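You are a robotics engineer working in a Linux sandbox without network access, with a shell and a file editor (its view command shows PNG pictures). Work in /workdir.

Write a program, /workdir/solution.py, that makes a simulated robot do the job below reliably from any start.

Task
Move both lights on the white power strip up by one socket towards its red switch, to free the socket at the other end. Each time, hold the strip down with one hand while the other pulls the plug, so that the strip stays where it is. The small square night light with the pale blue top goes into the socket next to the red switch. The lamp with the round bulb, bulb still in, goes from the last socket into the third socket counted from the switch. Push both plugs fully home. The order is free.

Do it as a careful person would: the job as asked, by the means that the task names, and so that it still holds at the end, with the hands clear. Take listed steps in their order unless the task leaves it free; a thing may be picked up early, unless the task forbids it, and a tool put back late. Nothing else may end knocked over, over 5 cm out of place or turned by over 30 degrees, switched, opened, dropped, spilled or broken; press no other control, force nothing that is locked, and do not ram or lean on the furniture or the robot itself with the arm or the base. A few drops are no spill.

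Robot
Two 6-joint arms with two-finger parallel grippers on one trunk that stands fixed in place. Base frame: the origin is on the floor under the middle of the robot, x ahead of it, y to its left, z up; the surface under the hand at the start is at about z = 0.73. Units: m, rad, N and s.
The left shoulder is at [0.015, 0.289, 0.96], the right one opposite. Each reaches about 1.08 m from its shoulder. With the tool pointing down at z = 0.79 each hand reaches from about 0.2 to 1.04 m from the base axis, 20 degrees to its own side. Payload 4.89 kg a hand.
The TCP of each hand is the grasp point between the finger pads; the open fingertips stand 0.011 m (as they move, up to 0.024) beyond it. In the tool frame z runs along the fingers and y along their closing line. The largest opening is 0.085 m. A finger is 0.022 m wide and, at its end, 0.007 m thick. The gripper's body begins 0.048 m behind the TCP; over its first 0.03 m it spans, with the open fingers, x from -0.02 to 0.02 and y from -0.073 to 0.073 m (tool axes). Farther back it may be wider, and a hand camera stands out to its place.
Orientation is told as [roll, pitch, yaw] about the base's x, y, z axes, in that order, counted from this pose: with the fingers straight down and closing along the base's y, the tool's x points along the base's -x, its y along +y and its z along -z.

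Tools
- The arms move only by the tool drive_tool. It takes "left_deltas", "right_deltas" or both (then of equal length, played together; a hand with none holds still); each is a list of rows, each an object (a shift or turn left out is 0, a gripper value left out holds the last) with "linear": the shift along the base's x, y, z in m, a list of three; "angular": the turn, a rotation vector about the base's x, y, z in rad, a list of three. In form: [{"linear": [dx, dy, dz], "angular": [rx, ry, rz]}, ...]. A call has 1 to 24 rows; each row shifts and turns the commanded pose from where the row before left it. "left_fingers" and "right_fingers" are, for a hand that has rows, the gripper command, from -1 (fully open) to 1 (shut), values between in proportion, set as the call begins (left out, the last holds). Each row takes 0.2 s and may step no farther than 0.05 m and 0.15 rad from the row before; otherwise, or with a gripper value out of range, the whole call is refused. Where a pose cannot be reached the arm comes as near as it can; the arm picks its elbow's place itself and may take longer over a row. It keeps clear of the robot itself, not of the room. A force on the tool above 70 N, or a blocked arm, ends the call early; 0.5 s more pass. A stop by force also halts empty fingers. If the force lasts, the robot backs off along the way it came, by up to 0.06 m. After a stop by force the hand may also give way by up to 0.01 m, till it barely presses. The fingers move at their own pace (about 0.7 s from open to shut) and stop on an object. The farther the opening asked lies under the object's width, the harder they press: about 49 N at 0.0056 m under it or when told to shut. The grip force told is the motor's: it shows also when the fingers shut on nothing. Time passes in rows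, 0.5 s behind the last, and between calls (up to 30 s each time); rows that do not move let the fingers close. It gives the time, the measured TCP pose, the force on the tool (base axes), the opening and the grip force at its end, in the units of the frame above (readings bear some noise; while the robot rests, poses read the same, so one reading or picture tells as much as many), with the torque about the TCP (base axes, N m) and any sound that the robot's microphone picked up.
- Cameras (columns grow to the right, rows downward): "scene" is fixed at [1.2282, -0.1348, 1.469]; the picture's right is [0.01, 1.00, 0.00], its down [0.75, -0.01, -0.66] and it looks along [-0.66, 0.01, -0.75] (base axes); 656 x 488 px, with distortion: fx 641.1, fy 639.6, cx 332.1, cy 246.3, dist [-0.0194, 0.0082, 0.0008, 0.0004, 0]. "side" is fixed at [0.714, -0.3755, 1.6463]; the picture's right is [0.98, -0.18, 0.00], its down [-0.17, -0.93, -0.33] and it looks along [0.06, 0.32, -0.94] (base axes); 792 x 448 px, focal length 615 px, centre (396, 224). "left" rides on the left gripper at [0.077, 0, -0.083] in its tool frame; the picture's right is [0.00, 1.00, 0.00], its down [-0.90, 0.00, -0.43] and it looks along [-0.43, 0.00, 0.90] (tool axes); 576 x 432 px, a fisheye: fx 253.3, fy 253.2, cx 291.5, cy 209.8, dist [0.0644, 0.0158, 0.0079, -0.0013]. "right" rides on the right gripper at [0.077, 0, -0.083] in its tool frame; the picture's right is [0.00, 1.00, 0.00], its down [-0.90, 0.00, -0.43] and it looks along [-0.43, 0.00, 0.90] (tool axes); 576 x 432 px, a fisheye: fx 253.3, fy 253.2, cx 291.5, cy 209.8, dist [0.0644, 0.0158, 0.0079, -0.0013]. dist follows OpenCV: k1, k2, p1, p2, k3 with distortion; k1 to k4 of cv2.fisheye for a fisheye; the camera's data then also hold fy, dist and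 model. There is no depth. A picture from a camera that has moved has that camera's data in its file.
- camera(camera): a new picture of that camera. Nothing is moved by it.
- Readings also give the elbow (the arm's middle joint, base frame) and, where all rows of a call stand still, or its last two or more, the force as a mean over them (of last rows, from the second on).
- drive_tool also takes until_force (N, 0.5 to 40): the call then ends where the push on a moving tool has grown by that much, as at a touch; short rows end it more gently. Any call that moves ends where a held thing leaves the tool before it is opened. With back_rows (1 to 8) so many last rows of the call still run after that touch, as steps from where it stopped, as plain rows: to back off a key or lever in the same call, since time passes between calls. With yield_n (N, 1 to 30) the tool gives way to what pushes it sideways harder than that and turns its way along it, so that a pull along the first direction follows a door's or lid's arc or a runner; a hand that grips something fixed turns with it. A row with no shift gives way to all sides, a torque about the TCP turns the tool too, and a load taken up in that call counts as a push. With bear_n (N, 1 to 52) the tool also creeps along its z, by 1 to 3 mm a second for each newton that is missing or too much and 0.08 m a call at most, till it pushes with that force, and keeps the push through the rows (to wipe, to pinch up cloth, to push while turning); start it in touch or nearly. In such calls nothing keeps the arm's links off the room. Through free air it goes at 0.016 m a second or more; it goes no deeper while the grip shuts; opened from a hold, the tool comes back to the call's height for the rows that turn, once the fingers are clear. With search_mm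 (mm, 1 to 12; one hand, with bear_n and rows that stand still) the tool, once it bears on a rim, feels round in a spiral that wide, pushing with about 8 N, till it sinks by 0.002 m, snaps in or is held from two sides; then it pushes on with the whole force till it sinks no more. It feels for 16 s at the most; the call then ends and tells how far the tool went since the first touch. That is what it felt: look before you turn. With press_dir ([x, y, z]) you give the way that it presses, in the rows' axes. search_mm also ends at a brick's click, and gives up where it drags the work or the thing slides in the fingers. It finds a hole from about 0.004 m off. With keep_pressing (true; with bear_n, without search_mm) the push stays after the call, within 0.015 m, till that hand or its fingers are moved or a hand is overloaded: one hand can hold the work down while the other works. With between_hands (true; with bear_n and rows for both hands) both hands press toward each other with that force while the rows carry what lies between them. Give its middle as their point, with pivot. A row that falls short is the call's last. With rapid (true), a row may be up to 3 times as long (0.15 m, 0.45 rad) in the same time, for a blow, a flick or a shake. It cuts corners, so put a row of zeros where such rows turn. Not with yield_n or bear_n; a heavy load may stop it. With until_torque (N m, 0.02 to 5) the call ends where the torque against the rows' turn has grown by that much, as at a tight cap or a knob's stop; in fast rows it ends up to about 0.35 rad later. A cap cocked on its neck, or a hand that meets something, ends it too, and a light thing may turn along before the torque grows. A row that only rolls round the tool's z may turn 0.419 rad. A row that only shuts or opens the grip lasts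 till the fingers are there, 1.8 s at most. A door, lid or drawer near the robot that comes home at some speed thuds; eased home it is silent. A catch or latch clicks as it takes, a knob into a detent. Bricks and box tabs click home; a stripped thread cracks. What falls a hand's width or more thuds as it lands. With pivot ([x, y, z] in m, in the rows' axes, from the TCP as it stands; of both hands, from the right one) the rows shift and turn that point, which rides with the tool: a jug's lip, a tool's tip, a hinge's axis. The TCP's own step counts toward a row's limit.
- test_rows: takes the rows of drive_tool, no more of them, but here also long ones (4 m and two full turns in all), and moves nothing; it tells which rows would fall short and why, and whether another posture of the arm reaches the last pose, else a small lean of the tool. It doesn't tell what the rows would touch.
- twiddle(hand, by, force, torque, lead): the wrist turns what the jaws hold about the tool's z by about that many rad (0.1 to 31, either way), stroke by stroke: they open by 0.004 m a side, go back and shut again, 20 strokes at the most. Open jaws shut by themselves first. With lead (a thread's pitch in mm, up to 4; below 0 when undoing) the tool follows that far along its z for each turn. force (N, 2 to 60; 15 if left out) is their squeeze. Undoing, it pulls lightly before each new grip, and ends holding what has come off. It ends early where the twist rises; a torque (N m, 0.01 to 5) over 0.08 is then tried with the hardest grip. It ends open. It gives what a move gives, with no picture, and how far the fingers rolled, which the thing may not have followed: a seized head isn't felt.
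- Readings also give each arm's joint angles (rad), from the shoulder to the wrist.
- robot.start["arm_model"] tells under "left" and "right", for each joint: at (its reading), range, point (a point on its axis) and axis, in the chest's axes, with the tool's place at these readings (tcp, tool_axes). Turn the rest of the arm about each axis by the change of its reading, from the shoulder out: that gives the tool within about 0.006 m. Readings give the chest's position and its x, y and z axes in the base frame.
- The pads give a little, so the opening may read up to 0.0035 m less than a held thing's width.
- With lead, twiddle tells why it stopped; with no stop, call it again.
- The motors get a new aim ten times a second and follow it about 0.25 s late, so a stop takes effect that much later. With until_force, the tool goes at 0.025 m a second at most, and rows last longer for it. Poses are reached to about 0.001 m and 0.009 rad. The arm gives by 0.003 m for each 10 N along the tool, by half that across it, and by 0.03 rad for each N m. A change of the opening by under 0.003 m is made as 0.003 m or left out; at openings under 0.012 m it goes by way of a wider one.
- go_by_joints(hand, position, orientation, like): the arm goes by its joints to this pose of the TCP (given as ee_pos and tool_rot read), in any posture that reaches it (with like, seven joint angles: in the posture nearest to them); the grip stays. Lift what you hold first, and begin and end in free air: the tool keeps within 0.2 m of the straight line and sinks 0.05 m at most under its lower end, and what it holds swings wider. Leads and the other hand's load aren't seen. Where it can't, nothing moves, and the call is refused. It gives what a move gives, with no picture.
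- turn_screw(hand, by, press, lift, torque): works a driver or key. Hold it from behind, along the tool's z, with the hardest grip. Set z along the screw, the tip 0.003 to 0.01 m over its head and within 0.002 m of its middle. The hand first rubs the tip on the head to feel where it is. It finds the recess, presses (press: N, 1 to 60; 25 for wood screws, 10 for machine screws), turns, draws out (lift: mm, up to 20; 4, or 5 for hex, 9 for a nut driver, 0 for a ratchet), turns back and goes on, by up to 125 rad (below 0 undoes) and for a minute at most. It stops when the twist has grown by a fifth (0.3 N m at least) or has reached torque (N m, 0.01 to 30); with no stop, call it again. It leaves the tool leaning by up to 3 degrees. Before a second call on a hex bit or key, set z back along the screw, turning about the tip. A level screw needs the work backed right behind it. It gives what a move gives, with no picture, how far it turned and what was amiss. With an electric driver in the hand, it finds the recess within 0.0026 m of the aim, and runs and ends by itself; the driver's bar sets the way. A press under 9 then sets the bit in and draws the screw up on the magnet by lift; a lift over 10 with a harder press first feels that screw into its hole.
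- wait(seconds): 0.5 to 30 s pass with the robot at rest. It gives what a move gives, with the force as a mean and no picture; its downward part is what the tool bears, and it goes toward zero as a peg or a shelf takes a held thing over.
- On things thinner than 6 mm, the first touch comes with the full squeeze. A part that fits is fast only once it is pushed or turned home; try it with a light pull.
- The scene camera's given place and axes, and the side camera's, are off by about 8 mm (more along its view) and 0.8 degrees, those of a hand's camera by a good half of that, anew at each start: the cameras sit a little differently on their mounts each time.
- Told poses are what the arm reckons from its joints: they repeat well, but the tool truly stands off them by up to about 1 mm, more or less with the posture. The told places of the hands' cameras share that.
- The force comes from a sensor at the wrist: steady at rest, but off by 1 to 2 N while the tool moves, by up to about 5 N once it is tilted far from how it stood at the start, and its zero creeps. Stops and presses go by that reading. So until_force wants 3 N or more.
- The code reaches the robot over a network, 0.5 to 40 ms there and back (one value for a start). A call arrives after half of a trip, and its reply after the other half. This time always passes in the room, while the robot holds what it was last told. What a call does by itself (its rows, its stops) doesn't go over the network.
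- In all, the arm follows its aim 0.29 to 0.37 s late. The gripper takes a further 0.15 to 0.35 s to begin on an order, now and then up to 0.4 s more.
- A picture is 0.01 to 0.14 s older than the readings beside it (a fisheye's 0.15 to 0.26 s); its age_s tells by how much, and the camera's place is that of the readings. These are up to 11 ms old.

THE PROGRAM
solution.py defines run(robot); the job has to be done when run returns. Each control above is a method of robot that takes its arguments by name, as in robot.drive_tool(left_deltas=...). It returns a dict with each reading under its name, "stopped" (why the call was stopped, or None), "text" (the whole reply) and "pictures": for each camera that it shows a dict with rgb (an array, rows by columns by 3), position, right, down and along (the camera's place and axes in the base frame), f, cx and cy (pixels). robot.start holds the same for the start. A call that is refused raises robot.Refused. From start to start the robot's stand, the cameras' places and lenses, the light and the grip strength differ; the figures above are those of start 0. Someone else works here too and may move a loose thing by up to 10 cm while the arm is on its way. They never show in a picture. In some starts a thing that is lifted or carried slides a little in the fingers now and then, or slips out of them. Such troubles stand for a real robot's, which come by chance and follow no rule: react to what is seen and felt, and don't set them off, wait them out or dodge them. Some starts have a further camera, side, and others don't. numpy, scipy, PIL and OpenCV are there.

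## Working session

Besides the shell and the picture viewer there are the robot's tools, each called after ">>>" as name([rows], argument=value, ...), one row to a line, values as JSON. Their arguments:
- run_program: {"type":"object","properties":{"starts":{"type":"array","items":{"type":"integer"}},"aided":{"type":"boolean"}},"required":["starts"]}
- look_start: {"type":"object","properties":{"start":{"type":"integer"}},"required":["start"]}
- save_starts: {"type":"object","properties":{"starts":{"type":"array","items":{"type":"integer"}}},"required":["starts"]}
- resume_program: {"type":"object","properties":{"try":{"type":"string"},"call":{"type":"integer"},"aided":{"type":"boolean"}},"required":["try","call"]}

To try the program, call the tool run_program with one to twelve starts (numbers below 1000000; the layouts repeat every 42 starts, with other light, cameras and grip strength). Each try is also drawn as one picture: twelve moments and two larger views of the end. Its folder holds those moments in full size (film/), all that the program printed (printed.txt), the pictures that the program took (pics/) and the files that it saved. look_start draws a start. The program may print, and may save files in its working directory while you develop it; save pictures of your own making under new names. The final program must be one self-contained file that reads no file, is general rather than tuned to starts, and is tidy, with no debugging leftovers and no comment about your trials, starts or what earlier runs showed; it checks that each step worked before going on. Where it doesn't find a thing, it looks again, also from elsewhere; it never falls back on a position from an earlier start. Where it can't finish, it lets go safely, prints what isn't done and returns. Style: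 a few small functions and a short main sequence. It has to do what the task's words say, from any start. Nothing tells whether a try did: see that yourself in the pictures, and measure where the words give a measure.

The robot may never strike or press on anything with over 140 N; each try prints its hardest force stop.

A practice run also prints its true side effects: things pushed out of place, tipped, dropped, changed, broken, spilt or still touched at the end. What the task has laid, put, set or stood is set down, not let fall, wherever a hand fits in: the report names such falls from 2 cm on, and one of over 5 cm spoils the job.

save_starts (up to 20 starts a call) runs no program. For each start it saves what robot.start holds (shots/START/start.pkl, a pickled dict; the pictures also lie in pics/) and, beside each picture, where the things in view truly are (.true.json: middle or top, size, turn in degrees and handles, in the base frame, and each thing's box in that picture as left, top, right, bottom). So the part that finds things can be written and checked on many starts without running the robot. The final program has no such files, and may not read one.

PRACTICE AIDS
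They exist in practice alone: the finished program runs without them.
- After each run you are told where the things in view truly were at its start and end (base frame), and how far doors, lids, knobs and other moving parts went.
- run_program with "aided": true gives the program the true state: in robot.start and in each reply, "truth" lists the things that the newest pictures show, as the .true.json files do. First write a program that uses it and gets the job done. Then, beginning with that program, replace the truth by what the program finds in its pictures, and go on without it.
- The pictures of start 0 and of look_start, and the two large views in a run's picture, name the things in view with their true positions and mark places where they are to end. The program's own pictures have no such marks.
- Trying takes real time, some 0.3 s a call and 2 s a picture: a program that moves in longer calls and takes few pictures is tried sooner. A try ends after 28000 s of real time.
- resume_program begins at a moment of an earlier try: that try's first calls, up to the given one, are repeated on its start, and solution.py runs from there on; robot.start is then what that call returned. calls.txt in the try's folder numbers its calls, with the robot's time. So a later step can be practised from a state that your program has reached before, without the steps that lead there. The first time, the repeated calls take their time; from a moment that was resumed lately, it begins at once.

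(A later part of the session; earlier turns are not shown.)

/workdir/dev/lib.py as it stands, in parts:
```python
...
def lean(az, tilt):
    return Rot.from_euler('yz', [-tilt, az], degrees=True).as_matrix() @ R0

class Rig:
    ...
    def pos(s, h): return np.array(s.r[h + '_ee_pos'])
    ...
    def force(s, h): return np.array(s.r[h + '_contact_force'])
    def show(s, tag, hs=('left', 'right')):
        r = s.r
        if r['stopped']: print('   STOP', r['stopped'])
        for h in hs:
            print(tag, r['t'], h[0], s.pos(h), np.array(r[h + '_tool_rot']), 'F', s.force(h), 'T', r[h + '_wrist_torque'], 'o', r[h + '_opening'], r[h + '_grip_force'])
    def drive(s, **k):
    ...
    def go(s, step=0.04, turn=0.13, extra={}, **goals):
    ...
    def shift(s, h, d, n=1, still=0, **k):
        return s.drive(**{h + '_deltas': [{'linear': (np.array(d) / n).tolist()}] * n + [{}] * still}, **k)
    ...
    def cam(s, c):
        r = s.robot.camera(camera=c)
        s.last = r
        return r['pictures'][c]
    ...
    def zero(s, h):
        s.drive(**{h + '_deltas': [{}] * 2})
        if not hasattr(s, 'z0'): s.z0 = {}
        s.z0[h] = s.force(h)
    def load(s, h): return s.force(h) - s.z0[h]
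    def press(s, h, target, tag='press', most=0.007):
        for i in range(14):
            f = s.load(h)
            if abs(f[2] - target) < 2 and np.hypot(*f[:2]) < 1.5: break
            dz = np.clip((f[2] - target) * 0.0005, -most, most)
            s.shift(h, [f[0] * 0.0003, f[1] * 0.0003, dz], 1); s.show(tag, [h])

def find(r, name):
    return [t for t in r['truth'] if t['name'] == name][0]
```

```bash
cd /workdir; grep -v -e '^pull [0-9.]* l' $(ls -d runs/*/ | tail -1)log.txt | cut -c1-150
```

```text
   T  strip [0.875, -0.13, 0.75] -90.0 0;  light [0.875, -0.13, 0.77] -90.0 0; holder [0.875, -0.232, 0.783] -90.0 0;
   T  strip [0.875, -0.13, 0.75] -90.0 0;  light [0.875, -0.13, 0.77] -90.0 0; holder [0.875, -0.232, 0.783] -90.0 0;
around 6.1 l [ 0.8744 -0.0481  0.8033] [ 0.002 -0.609 -1.396] F [1.3 0.3 2.3] T [0.13, 0.17, -0.11] o 0.0 37.7
around 6.1 r [ 0.8758 -0.1299  0.7936] [ 0.005 -0.525 -0.005] F [-0.3 -0.9  0.3] T [0.12, 0.02, 0.09] o 0.0624 0.1
   STOP stopped in row 6 (left hand): the force on the tool changed by as much as was asked; the commanded pose now lies on the row's line, as far alo
touch 9.8 l [ 0.8742 -0.0479  0.7954] [ 0.002 -0.609 -1.396] F [1.9 0.2 2.7] T [0.13, 0.21, -0.14] o 0.0 37.4
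press 10.6 l [ 0.8745 -0.0482  0.7953] [ 0.006 -0.614 -1.398] F [-1.3  1.6 14. ] T [0.11, 0.3, -0.13] o 0.0 39.3
press 11.4 l [ 0.8744 -0.0479  0.7952] [ 0.007 -0.627 -1.4  ] F [-1.7  2.2 24.1] T [0.1, 0.26, -0.05] o 0.0 38.9
press 12.2 l [ 0.8743 -0.0478  0.7951] [ 0.014 -0.634 -1.405] F [-1.2  2.  35.4] T [-0.03, 0.23, -0.08] o 0.0 38.8
press 13.0 l [ 0.8741 -0.0476  0.795 ] [ 0.019 -0.641 -1.407] F [-3.7  0.4 47.4] T [-0.07, 0.34, -0.06] o 0.0 38.9
press 13.8 l [ 0.8739 -0.0475  0.7949] [ 0.028 -0.644 -1.414] F [ 0.1  1.2 54.7] T [-0.08, 0.23, -0.07] o 0.0 38.9
press 14.5 l [ 0.8739 -0.0475  0.7949] [ 0.03  -0.648 -1.414] F [ 0.6 -0.9 56. ] T [-0.16, 0.22, -0.09] o 0.0 38.3
press 15.3 l [ 0.8739 -0.0475  0.7949] [ 0.03  -0.646 -1.413] F [ 0.1  0.9 56.7] T [-0.05, 0.23, -0.07] o 0.0 38.2
   T  strip [0.875, -0.13, 0.75] -90.0 0;  light [0.875, -0.13, 0.77] -90.0 0; holder [0.875, -0.232, 0.783] -90.0 0;
grip 17.1 l [ 0.8739 -0.0475  0.7949] [ 0.03  -0.646 -1.413] F [ 0.1  1.1 56.4] T [-0.1, 0.23, -0.05] o 0.0 38.8
grip 17.1 r [ 0.8746 -0.1304  0.7962] [ 0.002 -0.527 -0.005] F [ 1.3 -1.2  1.6] T [0.05, -0.1, 0.06] o 0.0483 47.2
pull 17.9 r [ 0.8746 -0.1304  0.7962] [ 0.002 -0.526 -0.005] F [ 0.4 -0.9 -2.4] T [0.05, -0.13, 0.06] o 0.0483 46.9
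pull 18.7 r [ 0.8748 -0.1304  0.7962] [ 0.002 -0.522 -0.005] F [ -0.8  -0.8 -11.2] T [0.1, -0.03, 0.07] o 0.0483 46.6
pull 19.5 r [ 0.875  -0.1304  0.7962] [ 0.003 -0.519 -0.005] F [ -2.9  -0.3 -18.2] T [0.04, 0.11, 0.05] o 0.0483 46.4
pull 20.3 r [ 0.8751 -0.1304  0.7962] [ 0.003 -0.517 -0.005] F [ -3.3  -0.5 -20.7] T [0.1, 0.08, 0.07] o 0.0483 47.2
pull 21.1 r [ 0.875  -0.1301  0.7992] [ 0.    -0.52  -0.004] F [ -1.3  -1.7 -21.5] T [0.07, 0.09, 0.05] o 0.0483 46.7
pull 22.0 r [ 0.8753 -0.1299  0.8097] [ 0.005 -0.532 -0.007] F [1.9 0.  1.1] T [0.03, -0.03, 0.04] o 0.0483 47.2
out 24.1 l [ 0.8739 -0.0475  0.7949] [ 0.03  -0.646 -1.415] F [-0.1  1.5 56.5] T [-0.14, 0.25, -0.16] o 0.0 38.6
out 24.1 r [ 0.8749 -0.1305  0.8342] [ 0.003 -0.523 -0.005] F [ 0.  -0.3 -0.5] T [0.04, 0.03, 0.04] o 0.0483 47.2
   T  strip [0.875, -0.13, 0.75] -90.0 0;  light [0.876, -0.13, 0.808] -90.0 1; holder [0.875, -0.232, 0.783] -90.0 0;
ease 24.9 l [ 0.874  -0.0477  0.795 ] [ 0.03  -0.639 -1.415] F [ 8.  -1.  39.4] T [-0.04, 0.01, -0.14] o 0.0 38.9
ease 25.7 l [ 0.8742 -0.0479  0.7952] [ 0.017 -0.63  -1.406] F [ 6.2 -0.1 23.7] T [-0.04, 0.04, -0.15] o 0.0 38.7
ease 26.5 l [ 0.8741 -0.048   0.7953] [ 0.007 -0.621 -1.4  ] F [ 4.8 -0.4  9.1] T [0.08, 0.09, -0.11] o 0.0 39.8
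ease 27.3 l [ 0.8742 -0.0481  0.7954] [-0.002 -0.616 -1.395] F [0.8 0.5 5.6] T [0.13, 0.16, -0.12] o 0.0 39.3
away 30.3 l [0.8742 0.0503 0.873 ] [-0.002 -0.616 -1.395] F [1.4 0.3 1.8] T [0.1, 0.17, -0.12] o 0.0 37.6
away 30.3 r [ 0.876  -0.1301  0.8323] [ 0.004 -0.522 -0.005] F [ 0.1 -0.8 -0.4] T [0.1, 0.03, 0.07] o 0.0483 47.3
   T  strip [0.875, -0.13, 0.75] -90.0 0;  light [0.877, -0.13, 0.806] -90.0 1; holder [0.875, -0.232, 0.783] -90.0 0;
over 32.3 r [ 0.8729 -0.0793  0.8336] [ 0.004 -0.522 -0.005] F [ 0.4 -0.9 -0.7] T [0.13, 0.05, 0.08] o 0.0483 47.2
   T  strip [0.875, -0.13, 0.75] -90.0 0;  light [0.874, -0.079, 0.808] -90.0 1; holder [0.875, -0.232, 0.783] -90.0 0;
   STOP stopped in row 9 (right hand): the force on the tool changed by as much as was asked; the commanded pose now lies on the row's line, as far al
down 35.7 r [ 0.8732 -0.0794  0.8134] [ 0.004 -0.522 -0.005] F [ 0.1 -0.9 -0.8] T [0.12, 0.01, 0.09] o 0.0483 47.2
push 36.5 r [ 0.8722 -0.0795  0.8116] [ 0.004 -0.522 -0.005] F [-0.1 -0.8 -0.5] T [0.1, 0.02, 0.08] o 0.0483 46.7
push 37.3 r [ 0.8724 -0.0795  0.8098] [ 0.004 -0.524 -0.007] F [-0.1 -0.8  0.8] T [0.1, 0.02, 0.07] o 0.0483 47.4
push 38.1 r [ 0.8723 -0.0797  0.8091] [ 0.004 -0.524 -0.007] F [-0.3 -0.5  2.5] T [0.04, -0.03, 0.05] o 0.0483 46.9
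push 38.9 r [ 0.8723 -0.0793  0.8085] [ 0.004 -0.524 -0.007] F [-0.4 -1.   4.6] T [0.08, 0.04, 0.07] o 0.0483 46.9
push 39.7 r [ 0.8722 -0.0793  0.8075] [ 0.004 -0.525 -0.007] F [-0.6 -1.4  6.3] T [0.09, 0.04, 0.08] o 0.0483 47.0
push 40.5 r [ 0.8721 -0.0796  0.8057] [ 0.003 -0.529 -0.007] F [ 1.8 -1.1  6.1] T [0.09, -0.02, 0.08] o 0.0483 46.9
push 41.3 r [ 0.8721 -0.0792  0.8039] [ 0.003 -0.525 -0.007] F [ 0.  -1.3  6.7] T [0.1, 0.12, 0.08] o 0.0483 46.8
push 42.0 r [ 0.8725 -0.079   0.8028] [ 0.003 -0.525 -0.007] F [-0.6 -1.4  7.3] T [0.06, 0.12, 0.06] o 0.0483 47.1
push 42.8 r [ 0.8721 -0.0793  0.802 ] [ 0.004 -0.531 -0.007] F [ 1.  -1.7  9.7] T [0.07, 0.07, 0.06] o 0.0483 47.9
push 43.6 r [ 0.8722 -0.0795  0.8017] [ 0.007 -0.529 -0.009] F [-1.   0.2 12.2] T [0.1, 0.16, 0.04] o 0.0483 47.7
push 44.4 r [ 0.8718 -0.0789  0.8011] [ 0.006 -0.532 -0.007] F [ 0.1 -1.6 14.9] T [0.03, 0.12, 0.06] o 0.0483 47.5
push 45.2 r [ 0.8717 -0.079   0.8008] [ 0.007 -0.534 -0.009] F [ 0.4 -0.2 16.5] T [0.11, 0.08, 0.07] o 0.0483 47.0
push 46.0 r [ 0.8718 -0.0791  0.7998] [ 0.003 -0.534 -0.007] F [ 0.4 -2.  18.6] T [0.07, 0.12, 0.08] o 0.0483 47.2
push 46.8 r [ 0.8718 -0.0792  0.7978] [ 0.007 -0.534 -0.009] F [ 0.7 -0.1 18.2] T [0.1, 0.09, 0.05] o 0.0483 47.4
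push 47.6 r [ 0.8722 -0.0793  0.7961] [ 0.007 -0.532 -0.008] F [ 0.7  0.1 21. ] T [0.08, 0.24, 0.05] o 0.0483 47.0
push 48.4 r [ 0.8722 -0.0793  0.7961] [ 0.007 -0.534 -0.009] F [-0.3 -2.3 22.8] T [0.08, 0.19, 0.07] o 0.0483 47.1
push 49.2 r [ 0.8723 -0.0793  0.7961] [ 0.007 -0.536 -0.009] F [-0.6 -0.7 26.2] T [0.08, 0.19, 0.05] o 0.0483 47.7
push 50.0 r [ 0.8726 -0.0794  0.7959] [ 0.01  -0.538 -0.01 ] F [-0.7 -1.3 29.1] T [0.17, 0.19, 0.08] o 0.0483 47.3
push 50.8 r [ 0.8726 -0.0795  0.7959] [ 0.01  -0.543 -0.011] F [ 0.5 -1.  31.9] T [0.04, 0.16, 0.02] o 0.0483 47.0
push 51.5 r [ 0.8726 -0.0794  0.7959] [ 0.01  -0.544 -0.011] F [-0.6 -1.7 35. ] T [0.12, 0.13, 0.06] o 0.0483 47.4
   T  strip [0.873, -0.131, 0.75] -90.0 0;  light [0.874, -0.079, 0.77] -90.0 0; holder [0.873, -0.233, 0.783] -90.0 0;
ease 52.4 r [ 0.8726 -0.0795  0.7959] [ 0.01  -0.543 -0.011] F [ 2.6  0.  18.2] T [0.32, -0.09, 0.11] o 0.0483 47.2
ease 53.2 r [ 0.8727 -0.0795  0.7959] [ 0.01  -0.532 -0.011] F [2.6 1.  6.2] T [0.25, -0.11, 0.07] o 0.0483 46.6
ease 54.0 r [ 0.8726 -0.0796  0.7959] [ 0.01  -0.529 -0.01 ] F [ 0.6 -1.   2.5] T [0.27, -0.08, 0.07] o 0.0483 46.5
open 55.1 r [ 0.8724 -0.0794  0.795 ] [ 0.009 -0.527 -0.009] F [ 0.3 -0.7  0.2] T [0.07, 0.08, 0.07] o 0.0621 0.0
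   T  strip [0.873, -0.126, 0.75] -91.0 0;  light [0.874, -0.074, 0.77] -90.0 0; holder [0.872, -0.228, 0.783] -90.0 0;
   T  strip [0.873, -0.126, 0.75] -91.0 0;  light [0.874, -0.074, 0.77] -90.0 0; holder [0.872, -0.228, 0.783] -90.0 0;
   T  strip [0.873, -0.126, 0.75] -91.0 0;  light [0.874, -0.074, 0.77] -90.0 0; holder [0.872, -0.228, 0.783] -90.0 0;
around 63.8 l [ 0.8708 -0.1464  0.8044] [-0.001 -0.628 -1.135] F [2.3 0.1 1.2] T [0.07, 0.29, -0.18] o 0.0 37.5
around 63.8 r [ 0.8738 -0.228   0.8026] [-0.005 -0.958  0.443] F [ 0.2 -1.1  0.4] T [0.07, 0.11, 0.14] o 0.0659 0.2
   STOP stopped in row 6 (left hand): the force on the tool changed by as much as was asked; the commanded pose now lies on the row's line, as far alo
touch 67.6 l [ 0.8708 -0.1461  0.7951] [-0.001 -0.628 -1.135] F [2.2 0.5 2.1] T [0.06, 0.26, -0.17] o 0.0 39.1
press 68.4 l [ 0.8708 -0.1461  0.795 ] [ 0.001 -0.634 -1.136] F [ 0.2  1.3 12.2] T [0.02, 0.36, -0.18] o 0.0 39.0
press 69.2 l [ 0.8706 -0.146   0.7949] [ 0.007 -0.641 -1.14 ] F [-0.3  1.5 22.4] T [-0.03, 0.26, -0.11] o 0.0 38.7
press 70.0 l [ 0.8705 -0.1459  0.7948] [ 0.01  -0.648 -1.141] F [-3.1  3.2 32.4] T [-0.09, 0.35, -0.16] o 0.0 39.2
press 70.8 l [ 0.8706 -0.1459  0.7948] [ 0.021 -0.66  -1.148] F [ 2.  -0.6 42.7] T [-0.16, 0.24, -0.09] o 0.0 38.9
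press 71.6 l [ 0.8704 -0.1458  0.7947] [ 0.024 -0.663 -1.15 ] F [-1.5  3.  53. ] T [-0.18, 0.26, -0.12] o 0.0 38.8
press 72.4 l [ 0.8703 -0.1457  0.7947] [ 0.028 -0.668 -1.152] F [ 2.4 -0.1 54.3] T [-0.23, 0.21, -0.1] o 0.0 38.8
press 73.2 l [ 0.8703 -0.1457  0.7946] [ 0.028 -0.67  -1.152] F [ 2.3 -0.1 55.7] T [-0.26, 0.19, -0.07] o 0.0 38.9
   T  strip [0.874, -0.126, 0.75] -91.0 0;  light [0.874, -0.074, 0.77] -91.0 0; holder [0.872, -0.228, 0.783] -91.0 0;
grip 75.0 l [ 0.8703 -0.1457  0.7946] [ 0.028 -0.67  -1.152] F [ 1.2  0.6 56.3] T [-0.25, 0.19, -0.16] o 0.0 38.6
grip 75.0 r [ 0.8723 -0.2277  0.8034] [-0.01  -0.961  0.445] F [ 0.8 -1.6 -0.1] T [-0.04, 0.17, 0.16] o 0.0405 48.2
pull 75.8 r [ 0.8724 -0.2277  0.8034] [-0.01  -0.96   0.445] F [ 3.4 -1.2 -9.7] T [-0.01, 0.08, 0.15] o 0.0405 48.3
pull 76.6 r [ 0.8729 -0.2276  0.8035] [-0.005 -0.953  0.44 ] F [  5.2  -0.2 -17.4] T [0.16, -0.28, 0.09] o 0.0405 48.5
pull 77.3 r [ 0.8733 -0.2273  0.8042] [-0.003 -0.949  0.44 ] F [ -3.6  -2.1 -19.6] T [0.01, 0.31, 0.11] o 0.0405 48.5
pull 78.1 r [ 0.8732 -0.2276  0.8065] [ 0.    -0.953  0.436] F [ -2.1  -0.4 -18.9] T [0.13, 0.14, 0.1] o 0.0405 48.6
pull 79.1 r [ 0.8734 -0.2271  0.8171] [-0.009 -0.961  0.445] F [-1.4 -0.6 -0.6] T [0.11, 0.32, 0.19] o 0.0405 48.3
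out 81.1 l [ 0.8704 -0.1457  0.7946] [ 0.028 -0.67  -1.154] F [ 2.3  0.  55.7] T [-0.28, 0.15, -0.13] o 0.0 38.4
out 81.1 r [ 0.8741 -0.2276  0.842 ] [-0.009 -0.96   0.443] F [ 0.4 -0.5 -1.4] T [0.09, 0.03, 0.09] o 0.0405 48.2
   T  strip [0.874, -0.126, 0.75] -91.0 0;  light [0.874, -0.074, 0.77] -91.0 0; holder [0.873, -0.228, 0.821] -91.0 1;
ease 82.0 l [ 0.8705 -0.1458  0.7948] [ 0.024 -0.663 -1.152] F [ 6.  -2.  42.2] T [-0.22, 0.13, -0.19] o 0.0 38.9
ease 82.7 l [ 0.8708 -0.1461  0.7949] [ 0.018 -0.649 -1.147] F [ 5.5 -0.4 27.5] T [-0.1, 0.14, -0.22] o 0.0 38.5
ease 83.5 l [ 0.871  -0.1462  0.7951] [ 0.009 -0.639 -1.142] F [ 6.4 -0.4 13.3] T [-0.08, 0.18, -0.22] o 0.0 39.1
ease 84.3 l [ 0.8707 -0.1463  0.7951] [ 0.002 -0.632 -1.136] F [3.4 0.2 6. ] T [-0.03, 0.27, -0.2] o 0.0 38.9
ease 85.1 l [ 0.8707 -0.1463  0.7952] [ 0.    -0.63  -1.134] F [1.7 0.6 5. ] T [0.03, 0.29, -0.2] o 0.0 39.0
away 87.3 l [ 0.87   -0.0466  0.8739] [-0.002 -0.63  -1.135] F [2.  0.2 0.8] T [0.03, 0.24, -0.17] o 0.0 37.7
away 87.3 r [ 0.8758 -0.2275  0.8398] [-0.007 -0.958  0.443] F [ 0.6 -0.4 -1.1] T [0.08, 0.07, 0.08] o 0.0405 47.9
   T  strip [0.873, -0.126, 0.75] -91.0 0;  light [0.874, -0.074, 0.77] -91.0 0; holder [0.875, -0.228, 0.819] -90.0 1;
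over 89.3 r [ 0.8727 -0.1779  0.8411] [-0.007 -0.958  0.442] F [ 0.5 -0.7 -1. ] T [0.09, 0.05, 0.12] o 0.0405 48.9
   T  strip [0.873, -0.126, 0.75] -91.0 0;  light [0.874, -0.074, 0.77] -91.0 0; holder [0.871, -0.178, 0.82] -91.0 1;
   STOP stopped in row 11 (right hand): the force on the tool changed by as much as was asked; the commanded pose now lies on the row's line, as far a
down 93.1 r [ 0.8726 -0.1776  0.8159] [-0.007 -0.958  0.44 ] F [ 1.  -0.5 -1.9] T [0.08, 0.06, 0.04] o 0.0405 48.2
push 93.9 r [ 0.8726 -0.1776  0.8163] [-0.007 -0.96   0.442] F [ 0.6 -0.5  2. ] T [0.08, 0.08, 0.05] o 0.0405 48.4
push 94.7 r [ 0.8725 -0.1776  0.8158] [-0.009 -0.962  0.442] F [ 0.8 -0.4  5.8] T [0.07, 0.14, 0.05] o 0.0405 48.8
push 95.5 r [ 0.8724 -0.1775  0.8149] [-0.009 -0.962  0.444] F [ 0.3 -0.5  7.9] T [0.08, 0.14, 0.05] o 0.0405 48.0
push 96.2 r [ 0.8724 -0.1778  0.8114] [-0.009 -0.962  0.442] F [ 0.4 -0.1  5.5] T [0.02, 0.18, 0.0] o 0.0405 48.3
push 97.0 r [ 0.8724 -0.1777  0.81  ] [-0.009 -0.962  0.442] F [-1.9 -1.   7.7] T [0.03, 0.34, 0.04] o 0.0405 48.6
push 97.8 r [ 0.8721 -0.1777  0.8097] [-0.012 -0.967  0.443] F [ 1.8 -0.1  9.1] T [0.06, 0.05, -0.04] o 0.0405 48.3
push 98.6 r [ 0.8723 -0.1778  0.8092] [-0.011 -0.965  0.441] F [-0.4 -0.3 12.3] T [0.06, 0.16, -0.05] o 0.0405 48.3
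push 99.4 r [ 0.8723 -0.1778  0.8088] [-0.01  -0.967  0.443] F [-0.4 -0.2 14.9] T [0.07, 0.17, -0.04] o 0.0405 48.1
push 100.2 r [ 0.8722 -0.1776  0.8082] [-0.016 -0.967  0.447] F [-0.7 -2.  18.5] T [-0.02, 0.25, 0.0] o 0.0405 48.5
push 101.0 r [ 0.872  -0.1778  0.8078] [-0.016 -0.97   0.447] F [ 0.1  0.  20.7] T [0.05, 0.18, -0.04] o 0.0405 48.1
push 101.8 r [ 0.8718 -0.1778  0.8074] [-0.014 -0.97   0.445] F [-0.6 -0.4 23.6] T [0.06, 0.22, -0.02] o 0.0405 47.7
push 102.6 r [ 0.8714 -0.1779  0.8073] [-0.018 -0.976  0.448] F [ 0.9 -0.2 26.4] T [0.06, 0.13, -0.04] o 0.0405 48.6
push 103.4 r [ 0.872  -0.178   0.8031] [-0.011 -0.972  0.442] F [ 0.1 -0.7 24.1] T [0.16, 0.19, -0.05] o 0.0405 48.5
push 104.2 r [ 0.8719 -0.178   0.8031] [-0.011 -0.974  0.442] F [ 1.5 -2.1 27.7] T [0.18, 0.24, -0.06] o 0.0405 49.0
push 105.0 r [ 0.872  -0.1781  0.8031] [-0.007 -0.974  0.441] F [-0.6 -0.6 31.5] T [0.21, 0.38, -0.02] o 0.0405 48.1
push 105.7 r [ 0.8719 -0.1782  0.8031] [-0.007 -0.976  0.44 ] F [ 1.8  0.1 35.2] T [0.21, 0.44, -0.06] o 0.0405 48.5
push 106.5 r [ 0.872  -0.1782  0.803 ] [-0.009 -0.976  0.442] F [-1.2 -2.8 38.6] T [0.27, 0.44, 0.02] o 0.0405 49.2
push 107.3 r [ 0.872  -0.1782  0.803 ] [-0.009 -0.979  0.442] F [ 1.3 -0.3 40.4] T [0.24, 0.46, -0.01] o 0.0405 48.1
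push 108.1 r [ 0.872  -0.1783  0.8028] [-0.011 -0.983  0.445] F [ 1.2 -0.2 43.5] T [0.27, 0.41, 0.01] o 0.0405 48.8
push 108.9 r [ 0.8721 -0.1782  0.8027] [-0.01  -0.988  0.447] F [ 0.8  0.1 46.8] T [0.31, 0.28, 0.02] o 0.0405 48.7
   T  strip [0.873, -0.126, 0.75] -92.0 0;  light [0.874, -0.075, 0.77] -91.0 0; holder [0.871, -0.178, 0.783] -91.0 0;
ease 109.7 r [ 0.8721 -0.1782  0.8025] [-0.01  -0.988  0.447] F [ 1.4 -0.1 28.3] T [0.37, -0.12, 0.03] o 0.0405 48.6
ease 110.5 r [ 0.8724 -0.1782  0.8026] [-0.007 -0.979  0.442] F [ 0.  -0.5 10.5] T [0.28, -0.23, 0.01] o 0.0405 48.5
ease 111.3 r [ 0.872  -0.1781  0.8028] [-0.003 -0.971  0.436] F [ 2.7 -0.1  2.8] T [0.25, -0.19, -0.08] o 0.0405 48.9
ease 112.1 r [ 0.8721 -0.1779  0.803 ] [-0.002 -0.965  0.433] F [ 1.5 -1.5  0.8] T [0.23, -0.07, -0.06] o 0.0405 48.4
open 113.3 r [ 0.8731 -0.1774  0.8026] [-0.002 -0.958  0.438] F [ 0.4 -0.3  0. ] T [0.04, 0.09, 0.07] o 0.0659 0.1
   T  strip [0.873, -0.126, 0.75] -92.0 0;  light [0.874, -0.074, 0.77] -91.0 0; holder [0.871, -0.178, 0.783] -91.0 0;
```

```bash
cd /workdir
python3 - <<'E'
s=open('dev/lib.py').read()
s=s.replace("""'o', r[h + '_opening'], r[h + '_grip_force'])""","""'o', r[h + '_opening'], r[h + '_grip_force'], '|', *[f"{t['name'][-6:]} {t['centre']} {t.get('yaw')} {t.get('tilt')};" for t in r.get('truth', []) if t['name'] in ('power strip', 'plug-in night light', 'plug-in lamp holder')])""")
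open('dev/lib.py','w').write(s)
E
cat > dev/e6.py <<'E'
import sys, pickle
DATA = []
def snap(g, tag, c='right'):
    p = g.cam(c)
    DATA.append(dict(tag=tag, cam=c, pic=p, truth=g.last['truth'], read={k: v for k, v in g.r.items() if k not in ('pictures', 'truth', 'text')}))

def strip(g, tag):
    snap(g, tag)
    t = find(g.last, 'power strip')
    print(tag, t['centre'], t['yaw'])
    return np.array(t['centre']) + [0, 0, 0.02]

def transfer(g, name, a, b, RR, zg, wopen, hy, RL, up):
    c = strip(g, 'begin')
    tip = RL @ [0.011, 0, 0.024]
    hold = c + [0, hy, 0] - tip
    grip = c + [0, a, zg]
    g.go(right=(grip - RR[:, 2] * 0.10 + [0, 0, up], RR), left=(hold + [0, 0.1, 0.14], RL), extra={'right_fingers': 1 - 2 * wopen / 0.085, 'left_fingers': 1})
    g.go(right=(grip - RR[:, 2] * 0.07, RR))
    c = strip(g, 'pre')
    hold = c + [0, hy, 0] - tip
    grip = c + [0, a, zg]
    g.go(left=(hold + [0, 0.02, 0.05], RL))
    g.go(right=(grip, RR), left=(hold + [0, 0, 0.008], RL), step=0.012); g.show('around')
    if g.r['stopped']: return
    g.zero('left'); g.zero('right')
    g.shift('left', [0, 0, -0.015], 6, until_force=4); g.show('touch', ['left'])
    g.press('left', 55)
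    g.grip('right', 0, 3); g.show('grip')
    snap(g, 'grip')
    p0 = g.pos('right')
    for i in range(30):
        f = g.load('right')
        g.shift('right', [f[0] * 0.0002, f[1] * 0.0002, 0.0015 if f[2] < -10 else 0.003], 1); g.show('pull')
        if g.pos('right')[2] - p0[2] > 0.009 and g.load('right')[2] > -4: break
        if g.pos('right')[2] - p0[2] > 0.018 or g.r['right_opening'] < 0.03: return
    g.shift('right', [0, 0, p0[2] + 0.042 - g.pos('right')[2]], 3); g.show('out')
    snap(g, 'out')
    g.press('left', 2, 'ease', 0.01)
    g.shift('left', [0, 0, 0.04], 2)
    g.shift('left', [0, 0.1, 0.0], 3); g.show('away')
    c2 = strip(g, 'away')
    t = np.array(find(g.last, name)['centre'])
    g.shift('right', [c2[0] - t[0], c2[1] + b - t[1], 0], 3); g.show('over', ['right'])
    snap(g, 'over'); snap(g, 'over', 'left')
    if g.r['right_opening'] < 0.03: return
    g.zero('right')
    g.shift('right', [0, 0, -0.045], 15, until_force=4); g.show('down', ['right'])
    for i in range(20):
        f = g.load('right')
        g.shift('right', [f[0] * 0.0002, f[1] * 0.0002, -0.0025], 1); g.show('push', ['right'])
        if g.force('right')[2] > 42 or g.pos('right')[2] < p0[2] - 0.003: break
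    snap(g, 'home')
    g.press('right', 2, 'ease', 0.01)
    g.grip('right', g.r['right_opening'] + 0.01); g.show('open', ['right'])
    g.shift('right', -RR[:, 2] * 0.09, 4); g.show('back', ['right'])
    snap(g, 'back')
    return True

def run(robot):
    sys.stdout = open('log.txt', 'w')
    g = Rig(robot)
    try:
        c = np.array(find(robot.start, 'power strip')['centre']) + [0, 0, 0.02]
        g.go(right=(np.r_[g.pos('right')[:2], 1.0], None), left=(np.r_[g.pos('left')[:2], 1.0], None))
        for phi in (-75, 75, 0):
            R = lean(10, 12) @ Rot.from_euler('z', phi, degrees=True).as_matrix()
            g.go(right=(c - 0.18 * R[:, 2], R)); g.show('view', ['right'])
            c = strip(g, f'view{phi}')
        if transfer(g, 'plug-in night light', 0, 0.051, lean(0, 30), 0.029, 0.062, 0.076, lean(-80, 35), 0.04):
            g.shift('right', [-0.06, 0, 0.0], 3)
            if transfer(g, 'plug-in lamp holder', -0.102, -0.051, lean(25, 55), 0.032, 0.066, -0.0255, lean(-65, 36), 0.0):
                g.shift('right', [-0.03, 0, 0.13], 4)
                R = lean(10, 12)
                g.go(right=(c - 0.18 * R[:, 2], R)); snap(g, 'end')
    finally:
        pickle.dump(DATA, open('data.pkl', 'wb'))
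        sys.stdout.flush()
E
cat dev/lib.py dev/e6.py > solution.py
```

```text
(no output)
```

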